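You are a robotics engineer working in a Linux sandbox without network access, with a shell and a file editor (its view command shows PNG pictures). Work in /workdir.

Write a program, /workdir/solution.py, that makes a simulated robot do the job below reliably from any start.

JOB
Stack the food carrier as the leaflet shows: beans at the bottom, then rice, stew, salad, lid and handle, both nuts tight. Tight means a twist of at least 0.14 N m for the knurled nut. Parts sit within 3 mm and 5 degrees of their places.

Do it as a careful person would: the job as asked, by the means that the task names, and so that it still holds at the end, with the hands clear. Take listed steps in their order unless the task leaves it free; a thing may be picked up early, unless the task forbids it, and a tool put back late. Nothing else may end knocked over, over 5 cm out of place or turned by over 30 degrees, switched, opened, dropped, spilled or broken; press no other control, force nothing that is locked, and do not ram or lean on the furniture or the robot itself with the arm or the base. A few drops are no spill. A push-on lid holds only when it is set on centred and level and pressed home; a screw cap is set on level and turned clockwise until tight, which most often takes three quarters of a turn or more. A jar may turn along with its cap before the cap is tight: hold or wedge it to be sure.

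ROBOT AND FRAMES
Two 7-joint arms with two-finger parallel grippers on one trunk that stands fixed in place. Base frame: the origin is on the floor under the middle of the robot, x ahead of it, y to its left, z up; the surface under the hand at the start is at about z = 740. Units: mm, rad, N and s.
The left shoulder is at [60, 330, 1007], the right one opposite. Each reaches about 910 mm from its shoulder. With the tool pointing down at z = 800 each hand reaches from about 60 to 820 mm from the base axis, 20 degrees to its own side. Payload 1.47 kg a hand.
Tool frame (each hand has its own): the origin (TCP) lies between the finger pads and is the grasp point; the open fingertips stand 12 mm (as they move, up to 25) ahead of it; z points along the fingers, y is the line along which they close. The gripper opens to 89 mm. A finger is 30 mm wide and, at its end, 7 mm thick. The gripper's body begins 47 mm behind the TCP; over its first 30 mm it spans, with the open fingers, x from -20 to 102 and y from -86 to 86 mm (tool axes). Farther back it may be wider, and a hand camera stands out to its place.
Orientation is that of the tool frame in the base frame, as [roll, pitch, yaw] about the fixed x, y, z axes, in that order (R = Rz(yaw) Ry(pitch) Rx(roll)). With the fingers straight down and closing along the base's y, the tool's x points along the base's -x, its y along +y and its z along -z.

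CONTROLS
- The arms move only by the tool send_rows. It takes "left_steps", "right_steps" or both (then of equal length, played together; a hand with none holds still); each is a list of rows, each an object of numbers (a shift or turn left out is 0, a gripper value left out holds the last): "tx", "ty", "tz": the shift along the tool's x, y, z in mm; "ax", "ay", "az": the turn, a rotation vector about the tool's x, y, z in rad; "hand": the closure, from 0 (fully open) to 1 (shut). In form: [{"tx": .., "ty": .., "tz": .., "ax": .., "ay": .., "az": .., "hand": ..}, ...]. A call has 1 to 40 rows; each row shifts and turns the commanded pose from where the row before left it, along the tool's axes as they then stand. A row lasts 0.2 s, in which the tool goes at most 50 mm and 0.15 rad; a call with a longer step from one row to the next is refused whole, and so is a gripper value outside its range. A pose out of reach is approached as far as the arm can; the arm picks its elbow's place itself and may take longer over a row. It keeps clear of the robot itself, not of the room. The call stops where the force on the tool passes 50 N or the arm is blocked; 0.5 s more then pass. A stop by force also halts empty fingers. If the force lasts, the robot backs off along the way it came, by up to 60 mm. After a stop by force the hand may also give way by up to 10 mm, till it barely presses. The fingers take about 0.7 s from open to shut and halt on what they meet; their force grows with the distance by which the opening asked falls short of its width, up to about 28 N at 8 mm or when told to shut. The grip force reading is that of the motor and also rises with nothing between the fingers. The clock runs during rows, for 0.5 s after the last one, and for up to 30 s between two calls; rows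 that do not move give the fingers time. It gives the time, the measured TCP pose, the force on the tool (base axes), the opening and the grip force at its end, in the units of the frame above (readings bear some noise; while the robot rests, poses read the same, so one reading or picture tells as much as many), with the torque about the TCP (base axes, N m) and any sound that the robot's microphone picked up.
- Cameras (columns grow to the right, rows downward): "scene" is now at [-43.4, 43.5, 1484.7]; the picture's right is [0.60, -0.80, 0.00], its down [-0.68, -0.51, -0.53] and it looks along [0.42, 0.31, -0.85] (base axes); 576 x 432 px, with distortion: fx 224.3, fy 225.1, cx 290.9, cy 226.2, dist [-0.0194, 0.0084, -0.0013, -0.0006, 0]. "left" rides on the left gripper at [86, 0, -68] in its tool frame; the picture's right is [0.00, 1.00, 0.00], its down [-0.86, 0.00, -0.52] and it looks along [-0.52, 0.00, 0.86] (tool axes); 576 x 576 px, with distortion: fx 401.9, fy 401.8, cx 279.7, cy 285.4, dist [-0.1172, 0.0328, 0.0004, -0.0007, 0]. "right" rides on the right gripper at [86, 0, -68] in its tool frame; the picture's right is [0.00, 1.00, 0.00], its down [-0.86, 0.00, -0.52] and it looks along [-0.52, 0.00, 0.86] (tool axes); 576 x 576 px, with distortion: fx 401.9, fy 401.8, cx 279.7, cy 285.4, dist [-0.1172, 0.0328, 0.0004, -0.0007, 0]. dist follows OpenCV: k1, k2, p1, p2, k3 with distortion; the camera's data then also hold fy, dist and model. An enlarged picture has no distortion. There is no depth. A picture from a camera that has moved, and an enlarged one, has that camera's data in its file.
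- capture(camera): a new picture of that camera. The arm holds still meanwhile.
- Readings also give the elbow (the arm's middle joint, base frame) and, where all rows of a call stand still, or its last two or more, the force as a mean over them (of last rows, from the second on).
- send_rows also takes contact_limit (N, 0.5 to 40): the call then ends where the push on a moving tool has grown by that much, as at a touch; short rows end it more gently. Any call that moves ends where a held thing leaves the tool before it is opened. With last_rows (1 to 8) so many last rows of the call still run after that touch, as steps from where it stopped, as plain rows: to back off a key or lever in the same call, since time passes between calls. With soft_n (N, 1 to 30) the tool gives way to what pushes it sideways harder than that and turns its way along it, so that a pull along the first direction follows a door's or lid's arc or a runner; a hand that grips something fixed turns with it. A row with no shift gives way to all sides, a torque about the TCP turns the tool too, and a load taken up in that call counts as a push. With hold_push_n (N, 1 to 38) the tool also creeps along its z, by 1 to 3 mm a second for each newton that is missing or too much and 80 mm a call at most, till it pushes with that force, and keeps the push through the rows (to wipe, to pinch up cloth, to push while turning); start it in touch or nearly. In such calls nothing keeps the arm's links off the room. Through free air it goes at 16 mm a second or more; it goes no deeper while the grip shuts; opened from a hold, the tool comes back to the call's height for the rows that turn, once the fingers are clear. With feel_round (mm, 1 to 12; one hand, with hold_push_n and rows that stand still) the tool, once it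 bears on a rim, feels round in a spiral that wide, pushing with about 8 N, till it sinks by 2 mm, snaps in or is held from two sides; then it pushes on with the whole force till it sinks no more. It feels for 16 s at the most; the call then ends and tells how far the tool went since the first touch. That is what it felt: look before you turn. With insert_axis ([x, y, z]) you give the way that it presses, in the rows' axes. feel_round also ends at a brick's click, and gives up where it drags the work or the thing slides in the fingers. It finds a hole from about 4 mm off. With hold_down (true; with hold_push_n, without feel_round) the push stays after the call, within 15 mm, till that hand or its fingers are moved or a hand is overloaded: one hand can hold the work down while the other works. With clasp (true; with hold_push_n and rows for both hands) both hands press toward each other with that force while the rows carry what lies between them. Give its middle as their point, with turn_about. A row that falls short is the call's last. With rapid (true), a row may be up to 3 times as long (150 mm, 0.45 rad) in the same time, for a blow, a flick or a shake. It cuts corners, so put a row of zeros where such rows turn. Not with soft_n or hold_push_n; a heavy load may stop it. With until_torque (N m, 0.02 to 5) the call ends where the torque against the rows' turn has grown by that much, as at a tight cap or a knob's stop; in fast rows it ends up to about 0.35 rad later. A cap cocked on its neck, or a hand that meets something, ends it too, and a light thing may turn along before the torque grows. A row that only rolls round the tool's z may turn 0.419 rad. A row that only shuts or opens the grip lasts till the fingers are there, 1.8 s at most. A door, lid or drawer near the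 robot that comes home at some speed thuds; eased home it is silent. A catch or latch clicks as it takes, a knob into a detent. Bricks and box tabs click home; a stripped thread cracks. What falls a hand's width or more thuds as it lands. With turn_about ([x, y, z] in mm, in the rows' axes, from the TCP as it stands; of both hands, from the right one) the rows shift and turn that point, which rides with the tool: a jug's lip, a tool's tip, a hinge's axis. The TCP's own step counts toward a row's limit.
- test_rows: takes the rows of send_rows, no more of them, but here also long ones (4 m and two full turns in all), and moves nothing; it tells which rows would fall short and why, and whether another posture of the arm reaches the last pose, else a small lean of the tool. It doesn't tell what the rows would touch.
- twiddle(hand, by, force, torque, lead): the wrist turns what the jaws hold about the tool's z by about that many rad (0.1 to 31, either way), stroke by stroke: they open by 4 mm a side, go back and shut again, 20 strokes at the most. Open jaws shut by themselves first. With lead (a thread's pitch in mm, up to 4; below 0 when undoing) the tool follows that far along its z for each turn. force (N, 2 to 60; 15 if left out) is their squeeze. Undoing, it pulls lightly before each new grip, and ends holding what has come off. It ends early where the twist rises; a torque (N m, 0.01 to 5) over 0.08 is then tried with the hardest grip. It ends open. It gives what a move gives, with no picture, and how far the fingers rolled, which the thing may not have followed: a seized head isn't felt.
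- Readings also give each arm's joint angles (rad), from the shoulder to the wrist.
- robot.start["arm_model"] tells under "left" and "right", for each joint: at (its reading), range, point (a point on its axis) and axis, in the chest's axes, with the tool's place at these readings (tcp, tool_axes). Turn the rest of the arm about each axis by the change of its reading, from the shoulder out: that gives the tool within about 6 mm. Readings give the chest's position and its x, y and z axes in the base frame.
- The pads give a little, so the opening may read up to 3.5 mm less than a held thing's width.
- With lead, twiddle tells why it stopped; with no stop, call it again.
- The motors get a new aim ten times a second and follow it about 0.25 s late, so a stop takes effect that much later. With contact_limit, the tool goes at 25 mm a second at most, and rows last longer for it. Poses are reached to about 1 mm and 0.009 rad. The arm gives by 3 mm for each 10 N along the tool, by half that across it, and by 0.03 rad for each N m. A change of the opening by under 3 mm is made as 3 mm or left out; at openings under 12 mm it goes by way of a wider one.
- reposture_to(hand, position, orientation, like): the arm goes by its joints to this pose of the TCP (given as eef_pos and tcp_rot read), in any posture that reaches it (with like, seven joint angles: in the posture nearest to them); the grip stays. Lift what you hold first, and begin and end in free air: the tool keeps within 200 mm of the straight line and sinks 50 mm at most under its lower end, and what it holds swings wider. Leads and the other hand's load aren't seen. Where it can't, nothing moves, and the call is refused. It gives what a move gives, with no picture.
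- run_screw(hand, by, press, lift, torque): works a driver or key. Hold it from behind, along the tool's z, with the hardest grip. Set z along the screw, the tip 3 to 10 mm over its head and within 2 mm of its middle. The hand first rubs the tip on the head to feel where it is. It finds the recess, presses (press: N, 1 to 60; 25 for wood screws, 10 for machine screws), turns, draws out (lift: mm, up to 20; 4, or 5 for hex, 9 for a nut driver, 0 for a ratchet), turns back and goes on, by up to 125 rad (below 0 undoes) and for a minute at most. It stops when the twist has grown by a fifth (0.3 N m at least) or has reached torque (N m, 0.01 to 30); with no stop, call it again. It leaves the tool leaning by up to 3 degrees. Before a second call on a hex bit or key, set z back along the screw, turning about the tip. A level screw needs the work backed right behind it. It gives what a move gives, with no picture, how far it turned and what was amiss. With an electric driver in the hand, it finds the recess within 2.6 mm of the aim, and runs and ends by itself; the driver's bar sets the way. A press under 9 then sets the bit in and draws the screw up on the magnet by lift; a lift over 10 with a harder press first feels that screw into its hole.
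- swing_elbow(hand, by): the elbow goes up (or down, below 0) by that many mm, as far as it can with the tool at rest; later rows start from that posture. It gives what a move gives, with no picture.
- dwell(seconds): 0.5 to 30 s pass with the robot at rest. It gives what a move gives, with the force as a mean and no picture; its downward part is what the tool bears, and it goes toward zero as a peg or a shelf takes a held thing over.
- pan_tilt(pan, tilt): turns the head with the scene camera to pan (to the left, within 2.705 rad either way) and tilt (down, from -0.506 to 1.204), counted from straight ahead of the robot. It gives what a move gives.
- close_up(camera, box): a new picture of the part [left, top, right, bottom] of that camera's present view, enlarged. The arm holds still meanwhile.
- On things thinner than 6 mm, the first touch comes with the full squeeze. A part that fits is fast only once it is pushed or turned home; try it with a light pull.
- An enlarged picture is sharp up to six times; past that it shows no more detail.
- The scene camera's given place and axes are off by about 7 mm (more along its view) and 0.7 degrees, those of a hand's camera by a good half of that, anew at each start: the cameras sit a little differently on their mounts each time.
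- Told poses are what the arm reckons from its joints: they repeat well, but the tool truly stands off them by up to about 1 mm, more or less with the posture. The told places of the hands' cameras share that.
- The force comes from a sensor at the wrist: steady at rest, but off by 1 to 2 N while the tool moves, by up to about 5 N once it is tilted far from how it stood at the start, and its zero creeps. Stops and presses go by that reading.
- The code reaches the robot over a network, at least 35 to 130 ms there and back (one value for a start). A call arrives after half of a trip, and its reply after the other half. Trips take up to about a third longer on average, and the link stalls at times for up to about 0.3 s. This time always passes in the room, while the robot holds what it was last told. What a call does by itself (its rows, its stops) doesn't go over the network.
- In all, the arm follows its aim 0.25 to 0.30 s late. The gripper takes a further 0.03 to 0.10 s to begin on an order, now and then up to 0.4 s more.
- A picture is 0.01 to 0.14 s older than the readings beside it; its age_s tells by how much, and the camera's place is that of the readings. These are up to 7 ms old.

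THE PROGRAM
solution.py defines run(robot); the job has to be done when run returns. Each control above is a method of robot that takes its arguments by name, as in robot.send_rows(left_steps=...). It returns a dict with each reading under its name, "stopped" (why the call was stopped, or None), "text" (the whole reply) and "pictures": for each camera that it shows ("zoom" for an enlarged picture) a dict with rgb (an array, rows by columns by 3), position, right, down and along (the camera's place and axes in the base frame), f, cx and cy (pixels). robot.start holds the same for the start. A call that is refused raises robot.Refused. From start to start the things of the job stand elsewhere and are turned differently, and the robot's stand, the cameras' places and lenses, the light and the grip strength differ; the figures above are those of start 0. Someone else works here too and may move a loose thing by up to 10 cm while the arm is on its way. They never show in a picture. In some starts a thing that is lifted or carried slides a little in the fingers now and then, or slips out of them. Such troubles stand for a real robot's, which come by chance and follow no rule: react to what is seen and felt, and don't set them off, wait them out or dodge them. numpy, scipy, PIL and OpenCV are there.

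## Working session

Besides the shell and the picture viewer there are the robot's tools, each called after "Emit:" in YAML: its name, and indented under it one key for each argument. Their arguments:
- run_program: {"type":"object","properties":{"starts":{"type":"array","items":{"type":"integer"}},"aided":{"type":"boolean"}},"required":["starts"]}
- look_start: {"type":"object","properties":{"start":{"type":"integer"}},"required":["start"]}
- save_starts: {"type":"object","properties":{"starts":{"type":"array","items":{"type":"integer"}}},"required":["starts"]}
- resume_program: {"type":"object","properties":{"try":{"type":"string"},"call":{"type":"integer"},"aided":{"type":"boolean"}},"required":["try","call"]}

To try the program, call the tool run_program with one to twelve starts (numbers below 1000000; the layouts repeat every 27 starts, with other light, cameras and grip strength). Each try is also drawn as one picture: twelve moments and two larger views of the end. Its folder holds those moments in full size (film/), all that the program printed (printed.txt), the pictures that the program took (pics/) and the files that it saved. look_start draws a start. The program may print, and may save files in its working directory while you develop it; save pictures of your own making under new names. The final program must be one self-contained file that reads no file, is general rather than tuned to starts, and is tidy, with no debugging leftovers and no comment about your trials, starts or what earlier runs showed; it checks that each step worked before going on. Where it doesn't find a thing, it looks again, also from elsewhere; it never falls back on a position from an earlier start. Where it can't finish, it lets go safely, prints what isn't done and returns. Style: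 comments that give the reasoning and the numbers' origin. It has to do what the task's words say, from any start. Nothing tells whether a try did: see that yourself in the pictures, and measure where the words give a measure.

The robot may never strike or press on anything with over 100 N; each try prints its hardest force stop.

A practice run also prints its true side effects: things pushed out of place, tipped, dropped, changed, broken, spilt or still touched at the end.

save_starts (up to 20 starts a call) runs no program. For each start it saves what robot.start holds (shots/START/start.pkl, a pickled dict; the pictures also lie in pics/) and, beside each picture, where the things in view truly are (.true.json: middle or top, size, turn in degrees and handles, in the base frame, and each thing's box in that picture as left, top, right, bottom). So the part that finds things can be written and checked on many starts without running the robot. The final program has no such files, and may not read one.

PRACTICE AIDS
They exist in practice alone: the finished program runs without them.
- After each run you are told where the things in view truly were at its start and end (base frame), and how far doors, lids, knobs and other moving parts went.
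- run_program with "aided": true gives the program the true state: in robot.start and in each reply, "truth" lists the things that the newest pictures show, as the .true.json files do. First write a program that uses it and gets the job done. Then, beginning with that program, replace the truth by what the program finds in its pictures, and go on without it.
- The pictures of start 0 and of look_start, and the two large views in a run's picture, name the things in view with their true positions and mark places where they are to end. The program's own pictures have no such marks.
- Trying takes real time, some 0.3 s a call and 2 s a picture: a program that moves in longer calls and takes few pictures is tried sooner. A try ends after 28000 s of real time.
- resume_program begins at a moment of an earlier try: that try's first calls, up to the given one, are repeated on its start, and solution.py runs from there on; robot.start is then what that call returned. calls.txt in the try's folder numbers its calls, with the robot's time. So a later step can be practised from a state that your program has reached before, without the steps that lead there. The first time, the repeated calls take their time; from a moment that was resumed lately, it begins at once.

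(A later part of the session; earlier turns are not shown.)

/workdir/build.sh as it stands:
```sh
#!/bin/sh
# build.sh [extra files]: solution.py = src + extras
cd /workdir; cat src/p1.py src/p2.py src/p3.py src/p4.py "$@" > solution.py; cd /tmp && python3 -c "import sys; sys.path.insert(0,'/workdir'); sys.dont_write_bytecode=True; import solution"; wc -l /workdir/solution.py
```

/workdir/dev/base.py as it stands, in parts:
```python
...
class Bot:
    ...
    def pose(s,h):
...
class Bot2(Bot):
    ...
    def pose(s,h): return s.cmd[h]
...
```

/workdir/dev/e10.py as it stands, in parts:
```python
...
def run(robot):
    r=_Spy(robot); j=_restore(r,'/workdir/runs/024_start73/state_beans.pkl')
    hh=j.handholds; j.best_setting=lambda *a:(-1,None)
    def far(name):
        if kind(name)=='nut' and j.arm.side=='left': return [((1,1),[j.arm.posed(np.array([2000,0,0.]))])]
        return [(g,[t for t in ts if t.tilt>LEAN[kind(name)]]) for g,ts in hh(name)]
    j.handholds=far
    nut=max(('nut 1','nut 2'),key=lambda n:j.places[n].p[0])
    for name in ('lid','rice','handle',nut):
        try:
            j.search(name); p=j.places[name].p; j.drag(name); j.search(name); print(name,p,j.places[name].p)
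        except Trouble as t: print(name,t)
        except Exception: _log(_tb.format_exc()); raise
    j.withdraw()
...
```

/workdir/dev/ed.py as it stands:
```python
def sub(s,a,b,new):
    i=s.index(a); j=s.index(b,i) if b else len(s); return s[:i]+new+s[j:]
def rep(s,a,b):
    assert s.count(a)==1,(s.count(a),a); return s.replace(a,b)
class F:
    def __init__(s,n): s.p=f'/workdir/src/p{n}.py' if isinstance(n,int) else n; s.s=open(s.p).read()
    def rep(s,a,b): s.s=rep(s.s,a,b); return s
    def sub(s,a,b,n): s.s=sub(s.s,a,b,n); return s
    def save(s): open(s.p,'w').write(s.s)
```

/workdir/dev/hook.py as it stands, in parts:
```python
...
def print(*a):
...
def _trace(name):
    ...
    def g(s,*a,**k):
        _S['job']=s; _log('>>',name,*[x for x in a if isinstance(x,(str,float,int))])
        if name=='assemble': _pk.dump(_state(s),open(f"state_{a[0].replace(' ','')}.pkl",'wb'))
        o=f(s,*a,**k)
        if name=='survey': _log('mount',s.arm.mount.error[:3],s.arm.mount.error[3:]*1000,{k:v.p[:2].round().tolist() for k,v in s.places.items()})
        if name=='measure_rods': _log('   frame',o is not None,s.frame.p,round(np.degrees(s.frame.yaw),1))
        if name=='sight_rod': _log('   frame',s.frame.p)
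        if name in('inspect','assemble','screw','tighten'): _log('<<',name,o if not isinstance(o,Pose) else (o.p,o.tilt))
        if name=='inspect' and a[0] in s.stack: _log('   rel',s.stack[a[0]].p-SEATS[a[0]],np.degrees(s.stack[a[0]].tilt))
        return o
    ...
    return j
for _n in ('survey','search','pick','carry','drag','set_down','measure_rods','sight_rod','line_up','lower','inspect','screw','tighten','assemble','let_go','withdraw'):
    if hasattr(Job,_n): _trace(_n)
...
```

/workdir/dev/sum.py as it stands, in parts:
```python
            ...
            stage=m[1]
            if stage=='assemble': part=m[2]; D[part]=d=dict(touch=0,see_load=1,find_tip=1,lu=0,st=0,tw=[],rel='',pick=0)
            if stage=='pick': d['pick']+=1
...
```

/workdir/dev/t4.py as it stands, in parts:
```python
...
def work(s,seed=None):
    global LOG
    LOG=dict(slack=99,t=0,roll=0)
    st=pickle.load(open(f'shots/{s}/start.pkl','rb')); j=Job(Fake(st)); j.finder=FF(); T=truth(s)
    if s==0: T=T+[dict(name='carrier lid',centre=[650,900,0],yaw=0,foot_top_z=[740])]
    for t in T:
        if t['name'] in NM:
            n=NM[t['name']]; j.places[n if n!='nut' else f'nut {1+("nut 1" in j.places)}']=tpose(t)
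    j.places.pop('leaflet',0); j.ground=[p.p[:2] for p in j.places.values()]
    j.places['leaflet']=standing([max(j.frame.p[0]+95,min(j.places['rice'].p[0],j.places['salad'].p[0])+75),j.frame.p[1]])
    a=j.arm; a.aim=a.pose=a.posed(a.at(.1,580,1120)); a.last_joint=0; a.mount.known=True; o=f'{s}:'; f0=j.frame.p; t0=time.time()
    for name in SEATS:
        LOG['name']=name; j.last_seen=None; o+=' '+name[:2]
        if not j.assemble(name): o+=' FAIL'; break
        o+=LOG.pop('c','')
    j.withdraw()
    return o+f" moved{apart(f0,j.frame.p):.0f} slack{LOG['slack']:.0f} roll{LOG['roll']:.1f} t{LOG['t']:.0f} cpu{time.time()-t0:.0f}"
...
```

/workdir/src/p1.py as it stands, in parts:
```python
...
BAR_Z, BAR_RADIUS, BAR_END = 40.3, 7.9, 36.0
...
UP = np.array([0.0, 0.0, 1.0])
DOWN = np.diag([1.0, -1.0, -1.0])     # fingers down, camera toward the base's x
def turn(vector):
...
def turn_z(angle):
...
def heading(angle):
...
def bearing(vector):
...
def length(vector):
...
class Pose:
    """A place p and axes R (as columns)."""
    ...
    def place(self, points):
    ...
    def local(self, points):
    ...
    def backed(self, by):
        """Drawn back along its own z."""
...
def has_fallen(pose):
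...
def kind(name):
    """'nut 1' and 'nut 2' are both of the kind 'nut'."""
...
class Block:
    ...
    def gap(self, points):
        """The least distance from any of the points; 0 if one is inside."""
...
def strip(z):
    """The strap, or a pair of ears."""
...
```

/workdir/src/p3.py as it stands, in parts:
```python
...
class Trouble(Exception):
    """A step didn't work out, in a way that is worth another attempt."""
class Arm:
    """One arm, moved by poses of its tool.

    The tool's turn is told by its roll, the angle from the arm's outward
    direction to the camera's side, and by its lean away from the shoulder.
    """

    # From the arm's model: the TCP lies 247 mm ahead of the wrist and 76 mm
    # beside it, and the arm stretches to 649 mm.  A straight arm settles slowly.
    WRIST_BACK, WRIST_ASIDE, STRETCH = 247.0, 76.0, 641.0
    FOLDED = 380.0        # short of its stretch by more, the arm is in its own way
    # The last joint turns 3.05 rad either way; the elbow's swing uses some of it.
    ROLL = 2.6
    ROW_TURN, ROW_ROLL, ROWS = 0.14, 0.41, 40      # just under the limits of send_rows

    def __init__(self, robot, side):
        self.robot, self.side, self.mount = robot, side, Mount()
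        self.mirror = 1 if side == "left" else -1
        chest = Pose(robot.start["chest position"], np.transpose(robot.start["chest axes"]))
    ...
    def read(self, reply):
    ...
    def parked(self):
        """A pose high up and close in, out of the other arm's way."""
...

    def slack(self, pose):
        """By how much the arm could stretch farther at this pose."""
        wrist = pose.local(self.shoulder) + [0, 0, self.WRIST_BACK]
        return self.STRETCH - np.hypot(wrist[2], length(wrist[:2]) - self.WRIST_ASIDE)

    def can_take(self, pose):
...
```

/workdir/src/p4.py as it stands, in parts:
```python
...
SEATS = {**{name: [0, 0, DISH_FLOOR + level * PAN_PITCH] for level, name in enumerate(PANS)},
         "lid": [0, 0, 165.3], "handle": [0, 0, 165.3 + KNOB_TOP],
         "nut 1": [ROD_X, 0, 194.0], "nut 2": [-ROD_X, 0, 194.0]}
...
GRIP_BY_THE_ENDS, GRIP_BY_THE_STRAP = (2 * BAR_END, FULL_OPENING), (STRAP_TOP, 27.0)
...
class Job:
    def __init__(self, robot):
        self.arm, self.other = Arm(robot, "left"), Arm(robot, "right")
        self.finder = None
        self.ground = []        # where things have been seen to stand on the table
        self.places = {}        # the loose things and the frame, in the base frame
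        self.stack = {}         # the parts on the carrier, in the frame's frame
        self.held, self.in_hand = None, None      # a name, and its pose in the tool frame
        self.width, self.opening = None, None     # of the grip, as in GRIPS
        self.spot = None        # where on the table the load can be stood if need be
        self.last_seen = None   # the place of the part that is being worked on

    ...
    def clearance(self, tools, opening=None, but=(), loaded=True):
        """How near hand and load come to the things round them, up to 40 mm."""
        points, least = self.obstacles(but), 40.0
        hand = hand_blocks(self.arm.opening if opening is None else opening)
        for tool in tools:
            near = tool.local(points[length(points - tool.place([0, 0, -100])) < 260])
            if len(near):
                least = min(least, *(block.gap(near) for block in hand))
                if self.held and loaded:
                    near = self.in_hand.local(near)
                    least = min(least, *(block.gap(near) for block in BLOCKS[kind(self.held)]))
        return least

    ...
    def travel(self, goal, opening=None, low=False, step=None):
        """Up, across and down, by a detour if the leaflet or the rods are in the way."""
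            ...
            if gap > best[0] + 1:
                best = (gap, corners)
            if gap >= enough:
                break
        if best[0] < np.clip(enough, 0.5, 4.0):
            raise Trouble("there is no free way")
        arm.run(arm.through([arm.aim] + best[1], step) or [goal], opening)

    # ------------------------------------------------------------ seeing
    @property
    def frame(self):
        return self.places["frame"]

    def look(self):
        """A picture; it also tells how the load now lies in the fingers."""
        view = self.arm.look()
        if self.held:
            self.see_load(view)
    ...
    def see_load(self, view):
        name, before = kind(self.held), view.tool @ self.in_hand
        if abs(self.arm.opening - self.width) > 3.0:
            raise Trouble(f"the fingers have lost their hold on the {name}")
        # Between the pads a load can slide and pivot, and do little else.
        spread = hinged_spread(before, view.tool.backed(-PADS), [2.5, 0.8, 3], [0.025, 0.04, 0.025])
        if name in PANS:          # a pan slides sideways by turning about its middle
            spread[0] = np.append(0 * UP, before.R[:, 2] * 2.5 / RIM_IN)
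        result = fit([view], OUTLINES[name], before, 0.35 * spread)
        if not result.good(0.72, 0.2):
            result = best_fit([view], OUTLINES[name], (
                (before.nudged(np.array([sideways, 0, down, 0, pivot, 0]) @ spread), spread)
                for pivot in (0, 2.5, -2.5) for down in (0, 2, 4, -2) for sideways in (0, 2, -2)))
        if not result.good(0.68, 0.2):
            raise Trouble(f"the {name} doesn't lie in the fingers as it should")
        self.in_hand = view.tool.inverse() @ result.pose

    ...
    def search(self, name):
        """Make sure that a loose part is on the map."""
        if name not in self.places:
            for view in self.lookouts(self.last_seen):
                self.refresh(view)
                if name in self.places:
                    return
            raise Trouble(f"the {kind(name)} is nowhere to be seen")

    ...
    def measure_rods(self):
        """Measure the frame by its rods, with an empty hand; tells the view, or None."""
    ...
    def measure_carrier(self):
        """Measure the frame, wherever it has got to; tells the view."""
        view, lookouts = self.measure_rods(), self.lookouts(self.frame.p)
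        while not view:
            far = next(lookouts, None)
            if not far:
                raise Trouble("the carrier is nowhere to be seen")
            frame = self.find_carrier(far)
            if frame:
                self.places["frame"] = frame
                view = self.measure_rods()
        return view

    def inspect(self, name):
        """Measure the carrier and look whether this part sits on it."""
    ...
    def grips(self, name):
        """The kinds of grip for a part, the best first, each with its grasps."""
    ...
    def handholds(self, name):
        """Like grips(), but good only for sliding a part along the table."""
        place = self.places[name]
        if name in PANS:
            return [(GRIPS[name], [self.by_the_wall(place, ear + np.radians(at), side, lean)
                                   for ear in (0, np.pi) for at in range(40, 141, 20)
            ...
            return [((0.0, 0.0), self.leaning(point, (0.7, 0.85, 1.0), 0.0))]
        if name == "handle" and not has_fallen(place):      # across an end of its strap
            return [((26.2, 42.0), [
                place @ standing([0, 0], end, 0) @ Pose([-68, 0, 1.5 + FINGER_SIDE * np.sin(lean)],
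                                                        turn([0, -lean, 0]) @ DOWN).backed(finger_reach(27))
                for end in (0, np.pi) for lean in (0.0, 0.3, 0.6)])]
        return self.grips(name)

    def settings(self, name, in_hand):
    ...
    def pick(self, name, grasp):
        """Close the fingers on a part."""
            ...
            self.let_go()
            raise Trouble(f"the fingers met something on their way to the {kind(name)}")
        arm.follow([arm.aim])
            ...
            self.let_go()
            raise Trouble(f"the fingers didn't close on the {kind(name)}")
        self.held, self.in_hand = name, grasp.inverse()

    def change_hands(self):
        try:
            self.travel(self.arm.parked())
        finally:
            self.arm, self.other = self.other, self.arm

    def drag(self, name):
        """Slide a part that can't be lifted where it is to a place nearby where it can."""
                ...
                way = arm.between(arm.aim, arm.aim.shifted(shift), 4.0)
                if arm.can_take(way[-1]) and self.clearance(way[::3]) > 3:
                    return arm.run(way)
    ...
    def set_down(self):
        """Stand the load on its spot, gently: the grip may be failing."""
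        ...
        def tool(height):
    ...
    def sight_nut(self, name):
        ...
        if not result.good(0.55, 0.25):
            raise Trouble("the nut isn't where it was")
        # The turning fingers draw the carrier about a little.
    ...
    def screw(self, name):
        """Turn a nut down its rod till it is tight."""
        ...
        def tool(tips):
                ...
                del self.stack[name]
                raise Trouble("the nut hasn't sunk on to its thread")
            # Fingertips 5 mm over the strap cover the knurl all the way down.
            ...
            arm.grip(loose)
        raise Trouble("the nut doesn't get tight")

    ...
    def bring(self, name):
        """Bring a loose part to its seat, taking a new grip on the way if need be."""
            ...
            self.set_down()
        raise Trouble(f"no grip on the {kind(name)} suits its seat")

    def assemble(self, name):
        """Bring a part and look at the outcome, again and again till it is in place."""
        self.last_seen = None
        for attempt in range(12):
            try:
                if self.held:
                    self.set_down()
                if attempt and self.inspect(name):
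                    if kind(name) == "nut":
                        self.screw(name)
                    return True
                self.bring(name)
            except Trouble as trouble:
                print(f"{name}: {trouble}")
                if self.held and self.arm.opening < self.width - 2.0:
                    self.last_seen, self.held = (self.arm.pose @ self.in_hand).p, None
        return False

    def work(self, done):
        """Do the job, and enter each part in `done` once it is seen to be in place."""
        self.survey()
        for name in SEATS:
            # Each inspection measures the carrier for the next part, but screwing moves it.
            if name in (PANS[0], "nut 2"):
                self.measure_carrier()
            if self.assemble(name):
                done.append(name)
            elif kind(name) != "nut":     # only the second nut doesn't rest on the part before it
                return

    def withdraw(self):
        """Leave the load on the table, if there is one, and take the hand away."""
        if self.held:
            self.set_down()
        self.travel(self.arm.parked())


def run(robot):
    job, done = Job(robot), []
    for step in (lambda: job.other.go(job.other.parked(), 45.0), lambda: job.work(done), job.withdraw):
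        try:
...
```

View /workdir/runs/026_start73/film.png

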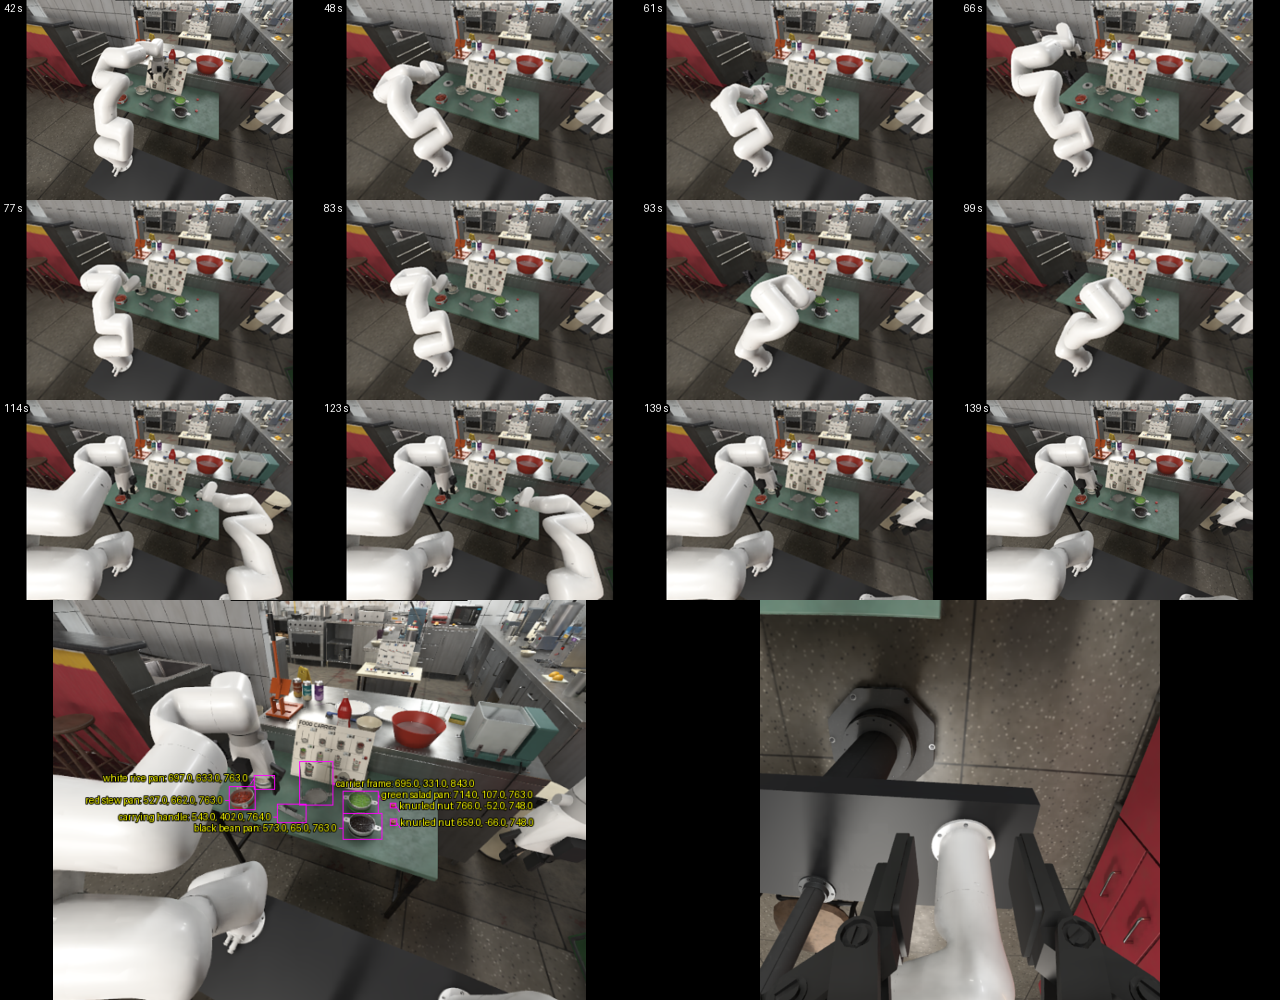

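```bash
cd /workdir/dev; cat > /tmp/ed1.py <<'E'
from ed import F
F(3).rep('''    def slack(self, pose):
        """By how much the arm could stretch farther at this pose."""
        wrist = pose.local(self.shoulder) + [0, 0, self.WRIST_BACK]
        return self.STRETCH - np.hypot(wrist[2], length(wrist[:2]) - self.WRIST_ASIDE)
''','''    def wrist(self, pose):
        """The middle of the wrist: behind the tool, and beside it toward the shoulder."""
        side = heading(bearing(pose.local(self.shoulder)))
        return pose.place(self.WRIST_ASIDE * side - self.WRIST_BACK * UP)

    def slack(self, pose):
        """By how much the arm could stretch farther at this pose."""
        return self.STRETCH - length(self.wrist(pose) - self.shoulder)
''').rep('''    FOLDED = 380.0 ''','''    WRIST_RADIUS = 70.0   # of its housing
    FOLDED = 380.0 ''').save()
F(4).sub('''        if name == "handle" and not has_fallen(place):      # across''','''        return self.grips(name)
''','''        if name == "handle" and not has_fallen(place):
            return [(GRIP_BY_THE_ENDS, [
                place @ Pose(BAR_Z * UP, turn_z(side * np.pi / 2) @ turn([0, lean, 0]) @ DOWN).backed(8)
                for side in (1, -1) for lean in (0.3, -0.3, 0.6, -0.6)])]
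''').rep("if arm.can_take(way[-1]) and","if arm.slack(way[-1]) >= 0 and").rep('''            if len(near):
                least = min(least, *(block.gap(near) for block in hand))
''','''            if len(near):
                wrist = length(near - tool.local(self.arm.wrist(tool))).min() - Arm.WRIST_RADIUS
                least = min(least, max(wrist, 0.0), *(block.gap(near) for block in hand))
''').rep('"""How near hand and load come','"""How near wrist, hand and load come').save()
E
PYTHONPATH=. python3 /tmp/ed1.py; grep -n -B2 -A12 "def handholds" ../src/p4.py | tail -8; sed -n '/def handholds/,/def settings/p' ../src/p4.py | tail -9; python3 t4.py; python3 t11.py 5 "[26,25,12,15,16,14]"; python3 t10.py | tr ' ' '\n' | grep -c '!'
```

```text
390-                                   for ear in (0, np.pi) for at in range(40, 141, 20)
391-                                   for side in (1, -1) for lean in (0.0, 0.3, 0.6)])]
392-        if name == "lid":         # shut fingers, on the near side of its face
393-            point = place.p - 46 * heading(self.arm.azimuth(place.p)) + (LID_FACE + 1) * UP
394-            return [((0.0, 0.0), self.leaning(point, (0.7, 0.85, 1.0), 0.0))]
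395-        if name == "handle" and not has_fallen(place):
396-            return [(GRIP_BY_THE_ENDS, [
397-                place @ Pose(BAR_Z * UP, turn_z(side * np.pi / 2) @ turn([0, lean, 0]) @ DOWN).backed(8)
            point = place.p - 46 * heading(self.arm.azimuth(place.p)) + (LID_FACE + 1) * UP
            return [((0.0, 0.0), self.leaning(point, (0.7, 0.85, 1.0), 0.0))]
        if name == "handle" and not has_fallen(place):
            return [(GRIP_BY_THE_ENDS, [
                place @ Pose(BAR_Z * UP, turn_z(side * np.pi / 2) @ turn([0, lean, 0]) @ DOWN).backed(8)
                for side in (1, -1) for lean in (0.3, -0.3, 0.6, -0.6)])]
        return self.grips(name)

    def settings(self, name, in_hand):
0: be(190,g27,w29) ri(190,g27,w0) st(190,g29,w30) sa(160,g31,w31) li(190,g37,w39) ha(160,g35,w0) nu(160,g27,w27) nu(160,g28,w28) moved0 slack1 roll1.7 t289 cpu2
1: be(220,g27,w27) ri(220,g27,w0) st(190,g31,w33) sa(220,g27,w17) li(190,g40,w40) ha(160,g40,w39) nu(190,g40,w10) nu(190,g40,w29) moved0 slack1 roll1.6 t289 cpu3
2: be(280,g32,w24) ri(160,g26,w24) st(160,g40,w40) sa(160,g38,w13) li(160,g35,w35) ha(160,g37,w24) nu(160,g26,w28) nu(160,g35,w35) moved0 slack1 roll1.5 t296 cpu2
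3: be(250,g34,w30) ri(250,g34,w0) st(160,g30,w30) sa(160,g27,w18) li(190,g39,w37) ha(160,g35,w34) nu(160,g35,w35) nu(190,g40,w33) moved0 slack1 roll2.1 t307 cpu3
4: be(160,g33,w35) ri(160,g33,w0) st(160,g34,w35) sa(190,g32,w28) li(190,g40,w40) ha(160,g36,w30) nu(190,g40,w40) nu(190,g38,w38) moved0 slack0 roll1.7 t300 cpu3
5: be(280,g40,w33) ri(280,g40,w0) st(160,g27,w27) sa(160,g30,w27) li(190,g39,w36) ha(160,g39,w8) nu(160,g35,w35) nu(160,g29,w22) moved0 slack0 roll1.9 t310 cpu3
6: be(220,g33,w35) ri(220,g33,w0) st(220,g40,w40) sa(160,g40,w33) li(160,g28,w28) ha(160,g33,w0) nu(160,g36,w36) nu(160,g35,w35) moved0 slack1 roll1.5 t289 cpu3
7: be(190,g26,w19) ri(190,g28,w29) st(160,g35,w36) sa(190,g40,w12) li(190,g40,w40) ha(160,g36,w0) nu(190,g40,w40) nu(190,g38,w38) moved0 slack1 roll2.4 t288 cpu2
8: be(160,g27,w27) ri(160,g27,w0) st(190,g25,w26) sa(160,g27,w9) li(190,g40,w39) ha(160,g34,w27) nu(190,g40,w40) nu(190,g40,w39) moved0 slack0 roll1.6 t300 cpu3
9: be(220,g30,w30) ri(160,g40,w21) st(160,g40,w40) sa(160,g40,w22) li(160,g35,w35) ha(160,g40,w22) nu(160,g36,w36) nu(160,g39,w39) moved0 slack1 roll1.5 t279 cpu2
10: be(190,g33,w33) ri(160,g27,w9) st(160,g27,w29) sa(160,g35,w35) li(190,g40,w39) ha(160,g35,w10) nu(160,g31,w31) nu(160,g29,w29) moved0 slack1 roll1.6 t302 cpu3
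11: be(160,g27,w29) ri(160,g27,w0) st(220,g31,w31) sa(160,g28,w15) li(190,g40,w36) ha(160,g36,w0) nu(160,g35,w35) nu(160,g25,w19) moved0 slack0 roll1.7 t305 cpu3
12: be(190,g35,w40) ri(220,g32,w32) st(250,g37,w38) sa(160,g28,w28) li(190,g40,w40) ha(160,g37,w0) nu(160,g35,w35) nu(160,g33,w30) moved11 slack0 roll1.4 t305 cpu3
13: be(220,g20,w23) ri(280,g25,w0) st(160,g40,w40) sa(160,g40,w24) li(160,g35,w35) ha(160,g40,w21) nu(160,g39,w39) nu(160,g39,w38) moved27 slack0 roll1.5 t320 cpu3
14: be(160,g26,w29) ri(160,g26,w0) st(160,g31,w31) sa(190,g30,w26) li(190,g40,w35) ha(160,g38,w0) nu(190,g40,w40) nu(160,g28,w7) moved0 slack0 roll1.6 t325 cpu3
15: be(280,g23,w23) ri(280,g23,w0) st(160,g29,w31) sa(220,g40,w29) li(160,g31,w31) ha(160,g40,w22) nu(190,g38,w38) nu(190,g40,w40) moved0 slack0 roll1.6 t271 cpu2
16: be(160,g40,w22) ri(160,g40,w22) st(160,g40,w40) sa(160,g26,w23) li(190,g40,w40) ha(160,g31,w31) nu(160,g35,w35) nu(160,g33,w27) moved0 slack1 roll1.6 t319 cpu3
17: be(250,g26,w26) ri(250,g26,w0) st(190,g27,w28) sa(190,g40,w18) li(190,g40,w40) ha(160,g35,w30) nu(190,g39,w39) nu(190,g40,w40) moved0 slack20 roll1.9 t287 cpu2
18: be(250,g32,w35) ri(250,g32,w0) st(160,g26,w26) sa(160,g31,w31) li(190,g40,w31) ha(160,g40,w34) nu(160,g30,w30) nu(190,g40,w24) moved0 slack0 roll1.6 t307 cpu3
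19: be(160,g30,w26) ri(220,g40,w24) st(220,g33,w37) sa(160,g29,w26) li(190,g40,w40) ha(160,g39,w0) nu(160,g34,w34) nu(160,g36,w29) moved7 slack0 roll1.5 t322 cpu3
20: be(160,g40,w19) ri(190,g37,w38) st(220,g40,w40) sa(160,g26,w26) li(190,g40,w40) ha(160,g36,w9) nu(160,g31,w31) nu(160,g34,w34) moved0 slack0 roll1.6 t284 cpu2
21: be(220,g33,w33) ri(160,g33,w17) st(190,g27,w40) sa(160,g36,w28) li(160,g35,w35) ha(160,g34,w25) nu(160,g37,w37) nu(160,g35,w20) moved0 slack1 roll1.6 t290 cpu2
22: be(190,g26,w28) ri(190,g26,w0) st(160,g30,w30) sa(160,g27,w19) li(190,g36,w28) ha(160,g36,w32) nu(160,g35,w35) nu(190,g40,w40) moved0 slack0 roll1.6 t281 cpu2
23: be(250,g27,w27) ri(280,g37,w37) st(160,g33,w34) sa(190,g40,w18) li(190,g40,w39) ha(160,g39,w39) nu(190,g40,w40) nu(160,g33,w33) moved0 slack0 roll1.6 t311 cpu3
24: be(160,g25,w15) ri(160,g25,w0) st(190,g36,w40) sa(160,g28,w26) li(190,g39,w37) ha(160,g38,w0) nu(160,g35,w23) nu(160,g28,w20) moved0 slack0 roll1.6 t327 cpu3
25: be(280,g25,w28) ri(250,g32,w0) st(160,g40,w40) sa(160,g34,w24) li(160,g34,w34) ha(160,g32,w30) nu(160,g39,w39) nu(160,g38,w37) moved11 slack0 roll1.5 t324 cpu3
26: be(220,g37,w31) ri(220,g37,w0) st(160,g31,w31) sa(220,g26,w4) li(190,g40,w40) ha(160,g40,w19) nu(190,g38,w38) nu(190,g40,w29) moved0 slack3 roll1.9 t290 cpu3
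26: han+
25: ric+ lid+ lid+ han(r473 f117 l244 reach)
12: 
15: 
16: lid+
14: ric+ nut+ nut+ nut(r877 f309 l-108 reach) nut(r926 f404 l-123 reach) nut(r893 f353 l-106 reach)
0
```

```bash
cd /workdir; sed -i "s/for name in ('lid','rice','handle',nut):/for name in ('handle','salad','stew'):/; s/^LEAN=.*/LEAN=dict(salad=.2,stew=-1,handle=.2)/" dev/e10.py; ./build.sh dev/hook.py dev/e10.py
```

```text
2037 /workdir/solution.py
```

Emit:
resume_program:
  try: "024_start73"
  call: 18
  aided: true

```text
start 73: the program ran to its end; ended at 119 s after 44 calls; force stops 0; side effects: none; picture: runs/027_start73/film.png
truly, at the start (base frame, mm): carrier frame middle [695.0, 331.0, 843.0], turned -57.0 degrees; black bean pan middle [573.0, 65.0, 763.0], turned -89.0 degrees; white rice pan middle [724.0, 539.0, 763.0], turned -89.0 degrees; red stew pan middle [535.0, 665.0, 763.0], turned 46.0 degrees; green salad pan middle [714.0, 107.0, 763.0], turned -84.0 degrees; carrier lid middle [800.0, 759.0, 751.0], turned 35.0 degrees; carrying handle middle [540.0, 396.0, 764.0], turned -103.0 degrees; knurled nut middle [659.0, -66.0, 748.0], turned 153.0 degrees; knurled nut middle [814.0, -58.0, 748.0], turned 133.0 degrees
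truly, at the end (base frame, mm): carrier frame middle [695.0, 331.0, 843.0], turned -57.0 degrees; black bean pan middle [573.0, 65.0, 763.0], turned -89.0 degrees; white rice pan middle [724.0, 539.0, 763.0], turned -89.0 degrees; red stew pan middle [631.0, 637.0, 763.0], turned 47.0 degrees; green salad pan middle [689.0, 12.0, 763.0], turned -88.0 degrees; carrier lid middle [800.0, 759.0, 751.0], turned 35.0 degrees; carrying handle middle [547.0, 497.0, 764.0], turned -103.0 degrees; knurled nut middle [659.0, -66.0, 748.0], turned 153.0 degrees; knurled nut middle [814.0, -58.0, 748.0], turned 133.0 degrees
[33] handle [539.45 396.49 740.  ] [546.71 497.04 740.  ]
[47] salad [714.36 106.76 740.  ] [688.85  12.94 740.  ]
[61] stew [535.15 664.8  740.  ] [630.57 637.32 740.  ]
```

```bash
cd /workdir; cat > dev/slips.py <<'E'
import glob,re,sys
n=0
for f in sorted(glob.glob('/workdir/runs/0*_start*/log.txt')):
    r=f.split('/')[3]
    if int(r[:3])<int(sys.argv[1]) or '>> survey' not in open(f).read(): continue
    n+=1; part=stage=None; o=[]; last=None
    for l in open(f):
        m=re.search(r'>> (\w+) ?(.*)',l)
        if m:
            if m[1]=='assemble': part=m[2]
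            elif m[1]!='measure_rods': stage=m[1]
        m=re.search(r'send_rows (\d+).*?\[([-\d.]+), ([-\d.]+), ([-\d.]+)\] J7',l)
        if m: last=float(m[4])
        if 'PRINT' in l and 'carrier is stacked' not in l:
            t=l.split('PRINT')[1]
            k='OUT' if 'left the tool' in t else 'slid' if 'slid' in t else 'mv' if 'where it was' in t else t.strip()[-28:].replace(' ','_')
            o.append(f"{part[:3] if part else ''}:{k}@{stage[:5]}{last:.0f}")
    print(r.replace('_start',' '),*o)
print(n)
E
python3 dev/slips.py 14
```

```text
014 0 ste:OUT@carry810 lid:OUT@carry793
014 1
014 13 bea:OUT@carry1003
014 29 lid:OUT@carry797 han:slid@carry1012 nut:ut_sticks_7_mm_over_its_seat@lower978 nut:ut_sticks_6_mm_over_its_seat@lower977 nut:ut_sticks_6_mm_over_its_seat@lower976 nut:ut_sticks_6_mm_over_its_seat@lower976
014 41
014 51 bea:OUT@carry810 bea:_in_the_fingers_as_it_should@sight1019 bea:_in_the_fingers_as_it_should@carry809 bea:_in_the_fingers_as_it_should@carry809 bea:_in_the_fingers_as_it_should@carry810 bea:_in_the_fingers_as_it_should@carry809 bea:_in_the_fingers_as_it_should@carry810 bea:_in_the_fingers_as_it_should@carry810 bea:d,_lid,_handle,_nut_1,_nut_2@let_g1100
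015 29 bea:_in_the_fingers_as_it_should@sight1018 bea:OUT@carry811 ric:_lost_their_hold_on_the_rice@carry812 sal:d_sticks_32_mm_over_its_seat@lower956 han:slid@carry1010 nut:he_nut_is_nowhere_to_be_seen@screw1120 nut:he_nut_is_nowhere_to_be_seen@screw1120
015 30
015 31 ric:slid@carry1016 sal:OUT@carry909 nut:he_nut_is_nowhere_to_be_seen@screw1119
015 32 han:e_sticks_15_mm_over_its_seat@lower992 han:le_sticks_3_mm_over_its_seat@lower981 han:_place:_handle,_nut_1,_nut_2@withd1099
015 33 lid:OUT@carry884 han:slid@carry1009
015 34 lid:OUT@carry795 lid:OUT@carry792 nut:mv@sight1021 nut:_frame_is_nowhere_to_be_seen@let_g1120 nut:_frame_is_nowhere_to_be_seen@let_g1120 nut:_frame_is_nowhere_to_be_seen@let_g1120 nut:_frame_is_nowhere_to_be_seen@let_g1120 nut:_frame_is_nowhere_to_be_seen@let_g1122 nut:_frame_is_nowhere_to_be_seen@let_g1119 nut:_frame_is_nowhere_to_be_seen@let_g1120 nut:Not_in_place:_nut_2@withd1100
015 38 bea:mv@pick834 ste:OUT@carry811 sal:_in_the_fingers_as_it_should@sight1016 lid:OUT@carry796
015 46 han:OUT@carry895 han:handle_is_nowhere_to_be_seen@carry1120 han:handle_is_nowhere_to_be_seen@carry1120 han:handle_is_nowhere_to_be_seen@carry1120 han:handle_is_nowhere_to_be_seen@carry1120 han:handle_is_nowhere_to_be_seen@carry1119 han:handle_is_nowhere_to_be_seen@carry1119 han:handle_is_nowhere_to_be_seen@carry1120 han:_place:_handle,_nut_1,_nut_2@withd1100
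015 50
015 51 sal:OUT@carry810 nut:1:_the_nut_doesn't_get_tight@screw964
016 52
016 53
016 54
016 55 han:arrier_is_nowhere_to_be_seen@inspe1120
016 56
016 57
016 58 nut:mv@pick803 nut:mv@pick804
016 59 ric:slid@carry809 lid:OUT@carry795 lid:mv@pick990 lid:mv@pick990 lid:mv@pick990 lid:mv@pick976 lid:mv@pick976 lid:mv@pick976 lid:mv@pick816 lid:mv@pick990 lid:OUT@carry792 lid:e:_lid,_handle,_nut_1,_nut_2@withd1100
017 60 ric:OUT@carry1052 ste:OUT@carry811
017 61
017 62
017 63 bea:OUT@carry810 bea:mv@pick834
017 64
017 65
024 69
024 70 ste:mv@pick834 sal:OUT@carry811 sal:slid@carry1015 lid:e_arm_doesn't_get_to_its_aim@pick998
024 71 ric:mv@pick833
024 72
024 73 nut:mv@pick807
024 74
024 75 bea:mv@pick834 bea:slid@carry811
024 76 ric:mv@pick834 ste:OUT@carry811
024 77
39
```

```bash
cd /workdir/dev; cat > /tmp/ed1.py <<'E'
from ed import F
s=open('../src/p4.py').read()
a=s.index("    def assemble(self, name):")
s=s[:a]+'''    def assemble(self, name):
        """Look whether a part is in its place; bring it, and look again, if it isn't."""
        # A look at the last part has measured the carrier too, unless that was screwed on since.
        if not self.measured and self.inspect(name):
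            return self.screw(name) if kind(name) == "nut" else True
        self.measured = False
        self.bring(name)
        return False

    def insist(self, what, step, attempts):
        """Take a step again and again till it tells that it has worked; False if it never does."""
        for _ in range(attempts):
            try:
                if self.held:
                    self.set_down()
                if step():
                    return True
            except Exception as trouble:      # whatever it was, a fresh look is the remedy
                print(f"{what}: {trouble}")
                self.measured = False
                if self.held and self.arm.opening < self.width - 2.0:
                    self.last_seen, self.held = (self.arm.pose @ self.in_hand).p, None
        return False

    def work(self):
        """Do the job; tells the parts that were seen to be in place."""
        done = []
        self.insist("right hand", self.make_room, 2)
        if self.insist("survey", self.survey, 3):
            for name in SEATS:
                self.last_seen = None
                if self.insist(name, lambda: self.assemble(name), 12):
                    done.append(name)
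                    self.measured = kind(name) != "nut"
                elif kind(name) != "nut":     # only the second nut doesn't rest on the part before it
                    break
        self.insist("left hand", self.withdraw, 3)
        return done


def run(robot):
    done = Job(robot).work()
    undone = [name for name in SEATS if name not in done]
    print("Not done: " + ", ".join(undone) if undone else "The carrier is stacked and both nuts are tight.")
'''
open('/tmp/p4_try.py','w').write(s)
E
echo
```

```text
(no output)
```

```bash
cd /workdir/dev; cat > /tmp/ed1.py <<'E'
from ed import F
s=open('../src/p4.py').read()
a=s.index("    def assemble(self, name):")
s=s[:a]+'''    def assemble(self, name):
        """Get a part to its seat, unless it is there already, and see that it sits right."""
        if not self.inspect(name):
            self.bring(name)
            if not self.inspect(name):
                raise Trouble(f"the {kind(name)} doesn't sit in its place")
        if kind(name) == "nut":
            self.screw(name)

    def insist(self, attempts, step, *arguments):
        """Take a step again and again till it works; False if it never does.

        Each attempt begins with an empty hand: a load is stood on the table first.
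        """
        for _ in range(attempts):
            try:
                if self.held:
                    self.set_down()
                step(*arguments)
                return True
            except Exception as trouble:      # whatever it was, a fresh look is the remedy
                print(trouble)
                if self.held and self.arm.opening < self.width - 2.0:     # it has slipped out
                    self.last_seen, self.held = (self.arm.pose @ self.in_hand).p, None
        return False

    def work(self):
        """Do the job and take the hand away; tells the parts that were seen to be in place."""
        done = []
        self.insist(2, self.other.go, self.other.parked())
        if self.insist(3, self.survey):
            for name in SEATS:
                self.last_seen = None
                if self.insist(10, self.assemble, name):
                    done.append(name)
                elif kind(name) != "nut":     # only the second nut doesn't rest on the part before it
                    break
        self.insist(3, self.park)
        return done


def run(robot):
    done = Job(robot).work()
    undone = [name for name in SEATS if name not in done]
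    print("Not done: " + ", ".join(undone) if undone else "The carrier is stacked and both nuts are tight.")
'''
open('../src/p4.py','w').write(s)
F(4).rep('''    def change_hands(self):
        try:
            self.travel(self.arm.parked())
        finally:
''','''    def change_hands(self):
        try:
            self.park()
        finally:
''').rep('''    # ------------------------------------------------------------ seeing
''','''    def park(self):
        self.travel(self.arm.parked())

    # ------------------------------------------------------------ seeing
''').rep('''        view, lookouts = self.measure_rods(), self.lookouts(self.frame.p)
''','''        if self.carrier_view and self.carrier_view.tool is self.arm.pose:
            return self.carrier_view      # the hand hasn't stirred since it was taken
        view, lookouts = self.measure_rods(), self.lookouts(self.frame.p)
''').rep('''                view = self.measure_rods()
        return view
''','''                view = self.measure_rods()
        self.carrier_view = view
        return view
''').rep('''        self.finder = None
''','''        self.finder, self.carrier_view = None, None
''').save()
E
PYTHONPATH=. python3 /tmp/ed1.py; sed -i "s/if not j.assemble(name): o+=' FAIL'/if not j.insist(3,j.assemble,name): o+=' FAIL'/; s/j.withdraw()/j.park()/" t4.py; python3 t4.py | grep -c FAIL; sed -n '/def sight_part/,/^def run/p' ../src/p4.py | grep -n '"the {kind' | head -30
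```

```text
0
8:            raise Trouble(f"the {kind(name)} isn't where it was")
14:            raise Trouble(f"the {kind(name)} isn't where it was")
57:                raise Trouble(f"the {kind(name)} is out of reach")
121:                raise Trouble(f"the {kind(name)} has slid in the fingers")
197:                    raise Trouble(f"the {kind(self.held)} sticks {stuck_at - rest:.0f} mm over its seat")
313:                raise Trouble(f"the {kind(name)} doesn't sit in its place")
```

```bash
cd /workdir/dev; cat > /tmp/ed1.py <<'E'
from ed import F
s=open('../src/p4.py').read()
for a,b in [('''f"the fingers have lost their hold on the {name}"''','"the fingers have lost their hold"'),
 ('''f"the {name} doesn't lie in the fingers as it should"''','''"it doesn't lie in the fingers as it should"'''),
 ('''f"the {kind(name)} is nowhere to be seen"''','"it is nowhere to be seen"'),
 ('''f"the {kind(name)} isn't where it was"''','''"it isn't where it was"'''),
 ('''f"the fingers met something on their way to the {kind(name)}"''','"the fingers met something on their way"'),
 ('''f"the fingers didn't close on the {kind(name)}"''','''"the fingers didn't close on it"'''),
 ('''f"the {kind(name)} is out of reach"''','"it is out of reach"'),
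 ('''f"the {kind(name)} has slid in the fingers"''','"it has slid in the fingers"'),
 ('''f"the {kind(self.held)} sticks''','''f"it sticks'''),
 ('''f"no grip on the {kind(name)} suits its seat"''','"no grip on it suits its seat"'),
 ('''f"the {kind(name)} doesn't sit in its place"''','''"it doesn't sit in its place"'''),
 ('''"the nut isn't where it was"''','''"it isn't to be seen on its rod"'''),
 ('''"the nut hasn't sunk''','''"it hasn't sunk'''),('''"the nut doesn't get tight"''','''"it doesn't get tight"'''),
 ("def insist(self, attempts, step, *arguments):","def insist(self, what, attempts, step, *arguments):"),
 ("                print(trouble)\n",'                print(f"{what}: {trouble}")\n'),
 ("self.insist(2, ",'self.insist("right hand", 2, '),("self.insist(3, self.survey",'self.insist("survey", 3, self.survey'),
 ("self.insist(10, ","self.insist(name, 10, "),("self.insist(3, self.park",'self.insist("left hand", 3, self.park')]:
    assert a in s,a; s=s.replace(a,b)
open('../src/p4.py','w').write(s)
E
PYTHONPATH=. python3 /tmp/ed1.py; sed -i "s/j.insist(3,/j.insist(name,3,/" t4.py; sed -i "s/'withdraw')/'park')/" hook.py
python3 - <<'E'
s=open('/workdir/dev/hook.py').read()
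s=s.replace("if name=='assemble': _pk.dump","if name=='assemble' and _S.get('asm')!=a[0]: _S['asm']=a[0]; _pk.dump")
open('/workdir/dev/hook.py','w').write(s)
s=open('/workdir/dev/sum.py').read()
s=s.replace("if stage=='assemble': part=m[2];","if stage=='assemble' and m[2]!=part: part=m[2];")
open('/workdir/dev/sum.py','w').write(s)
E
cd ..; ./build.sh dev/hook.py
```

```text
2025 /workdir/solution.py
```

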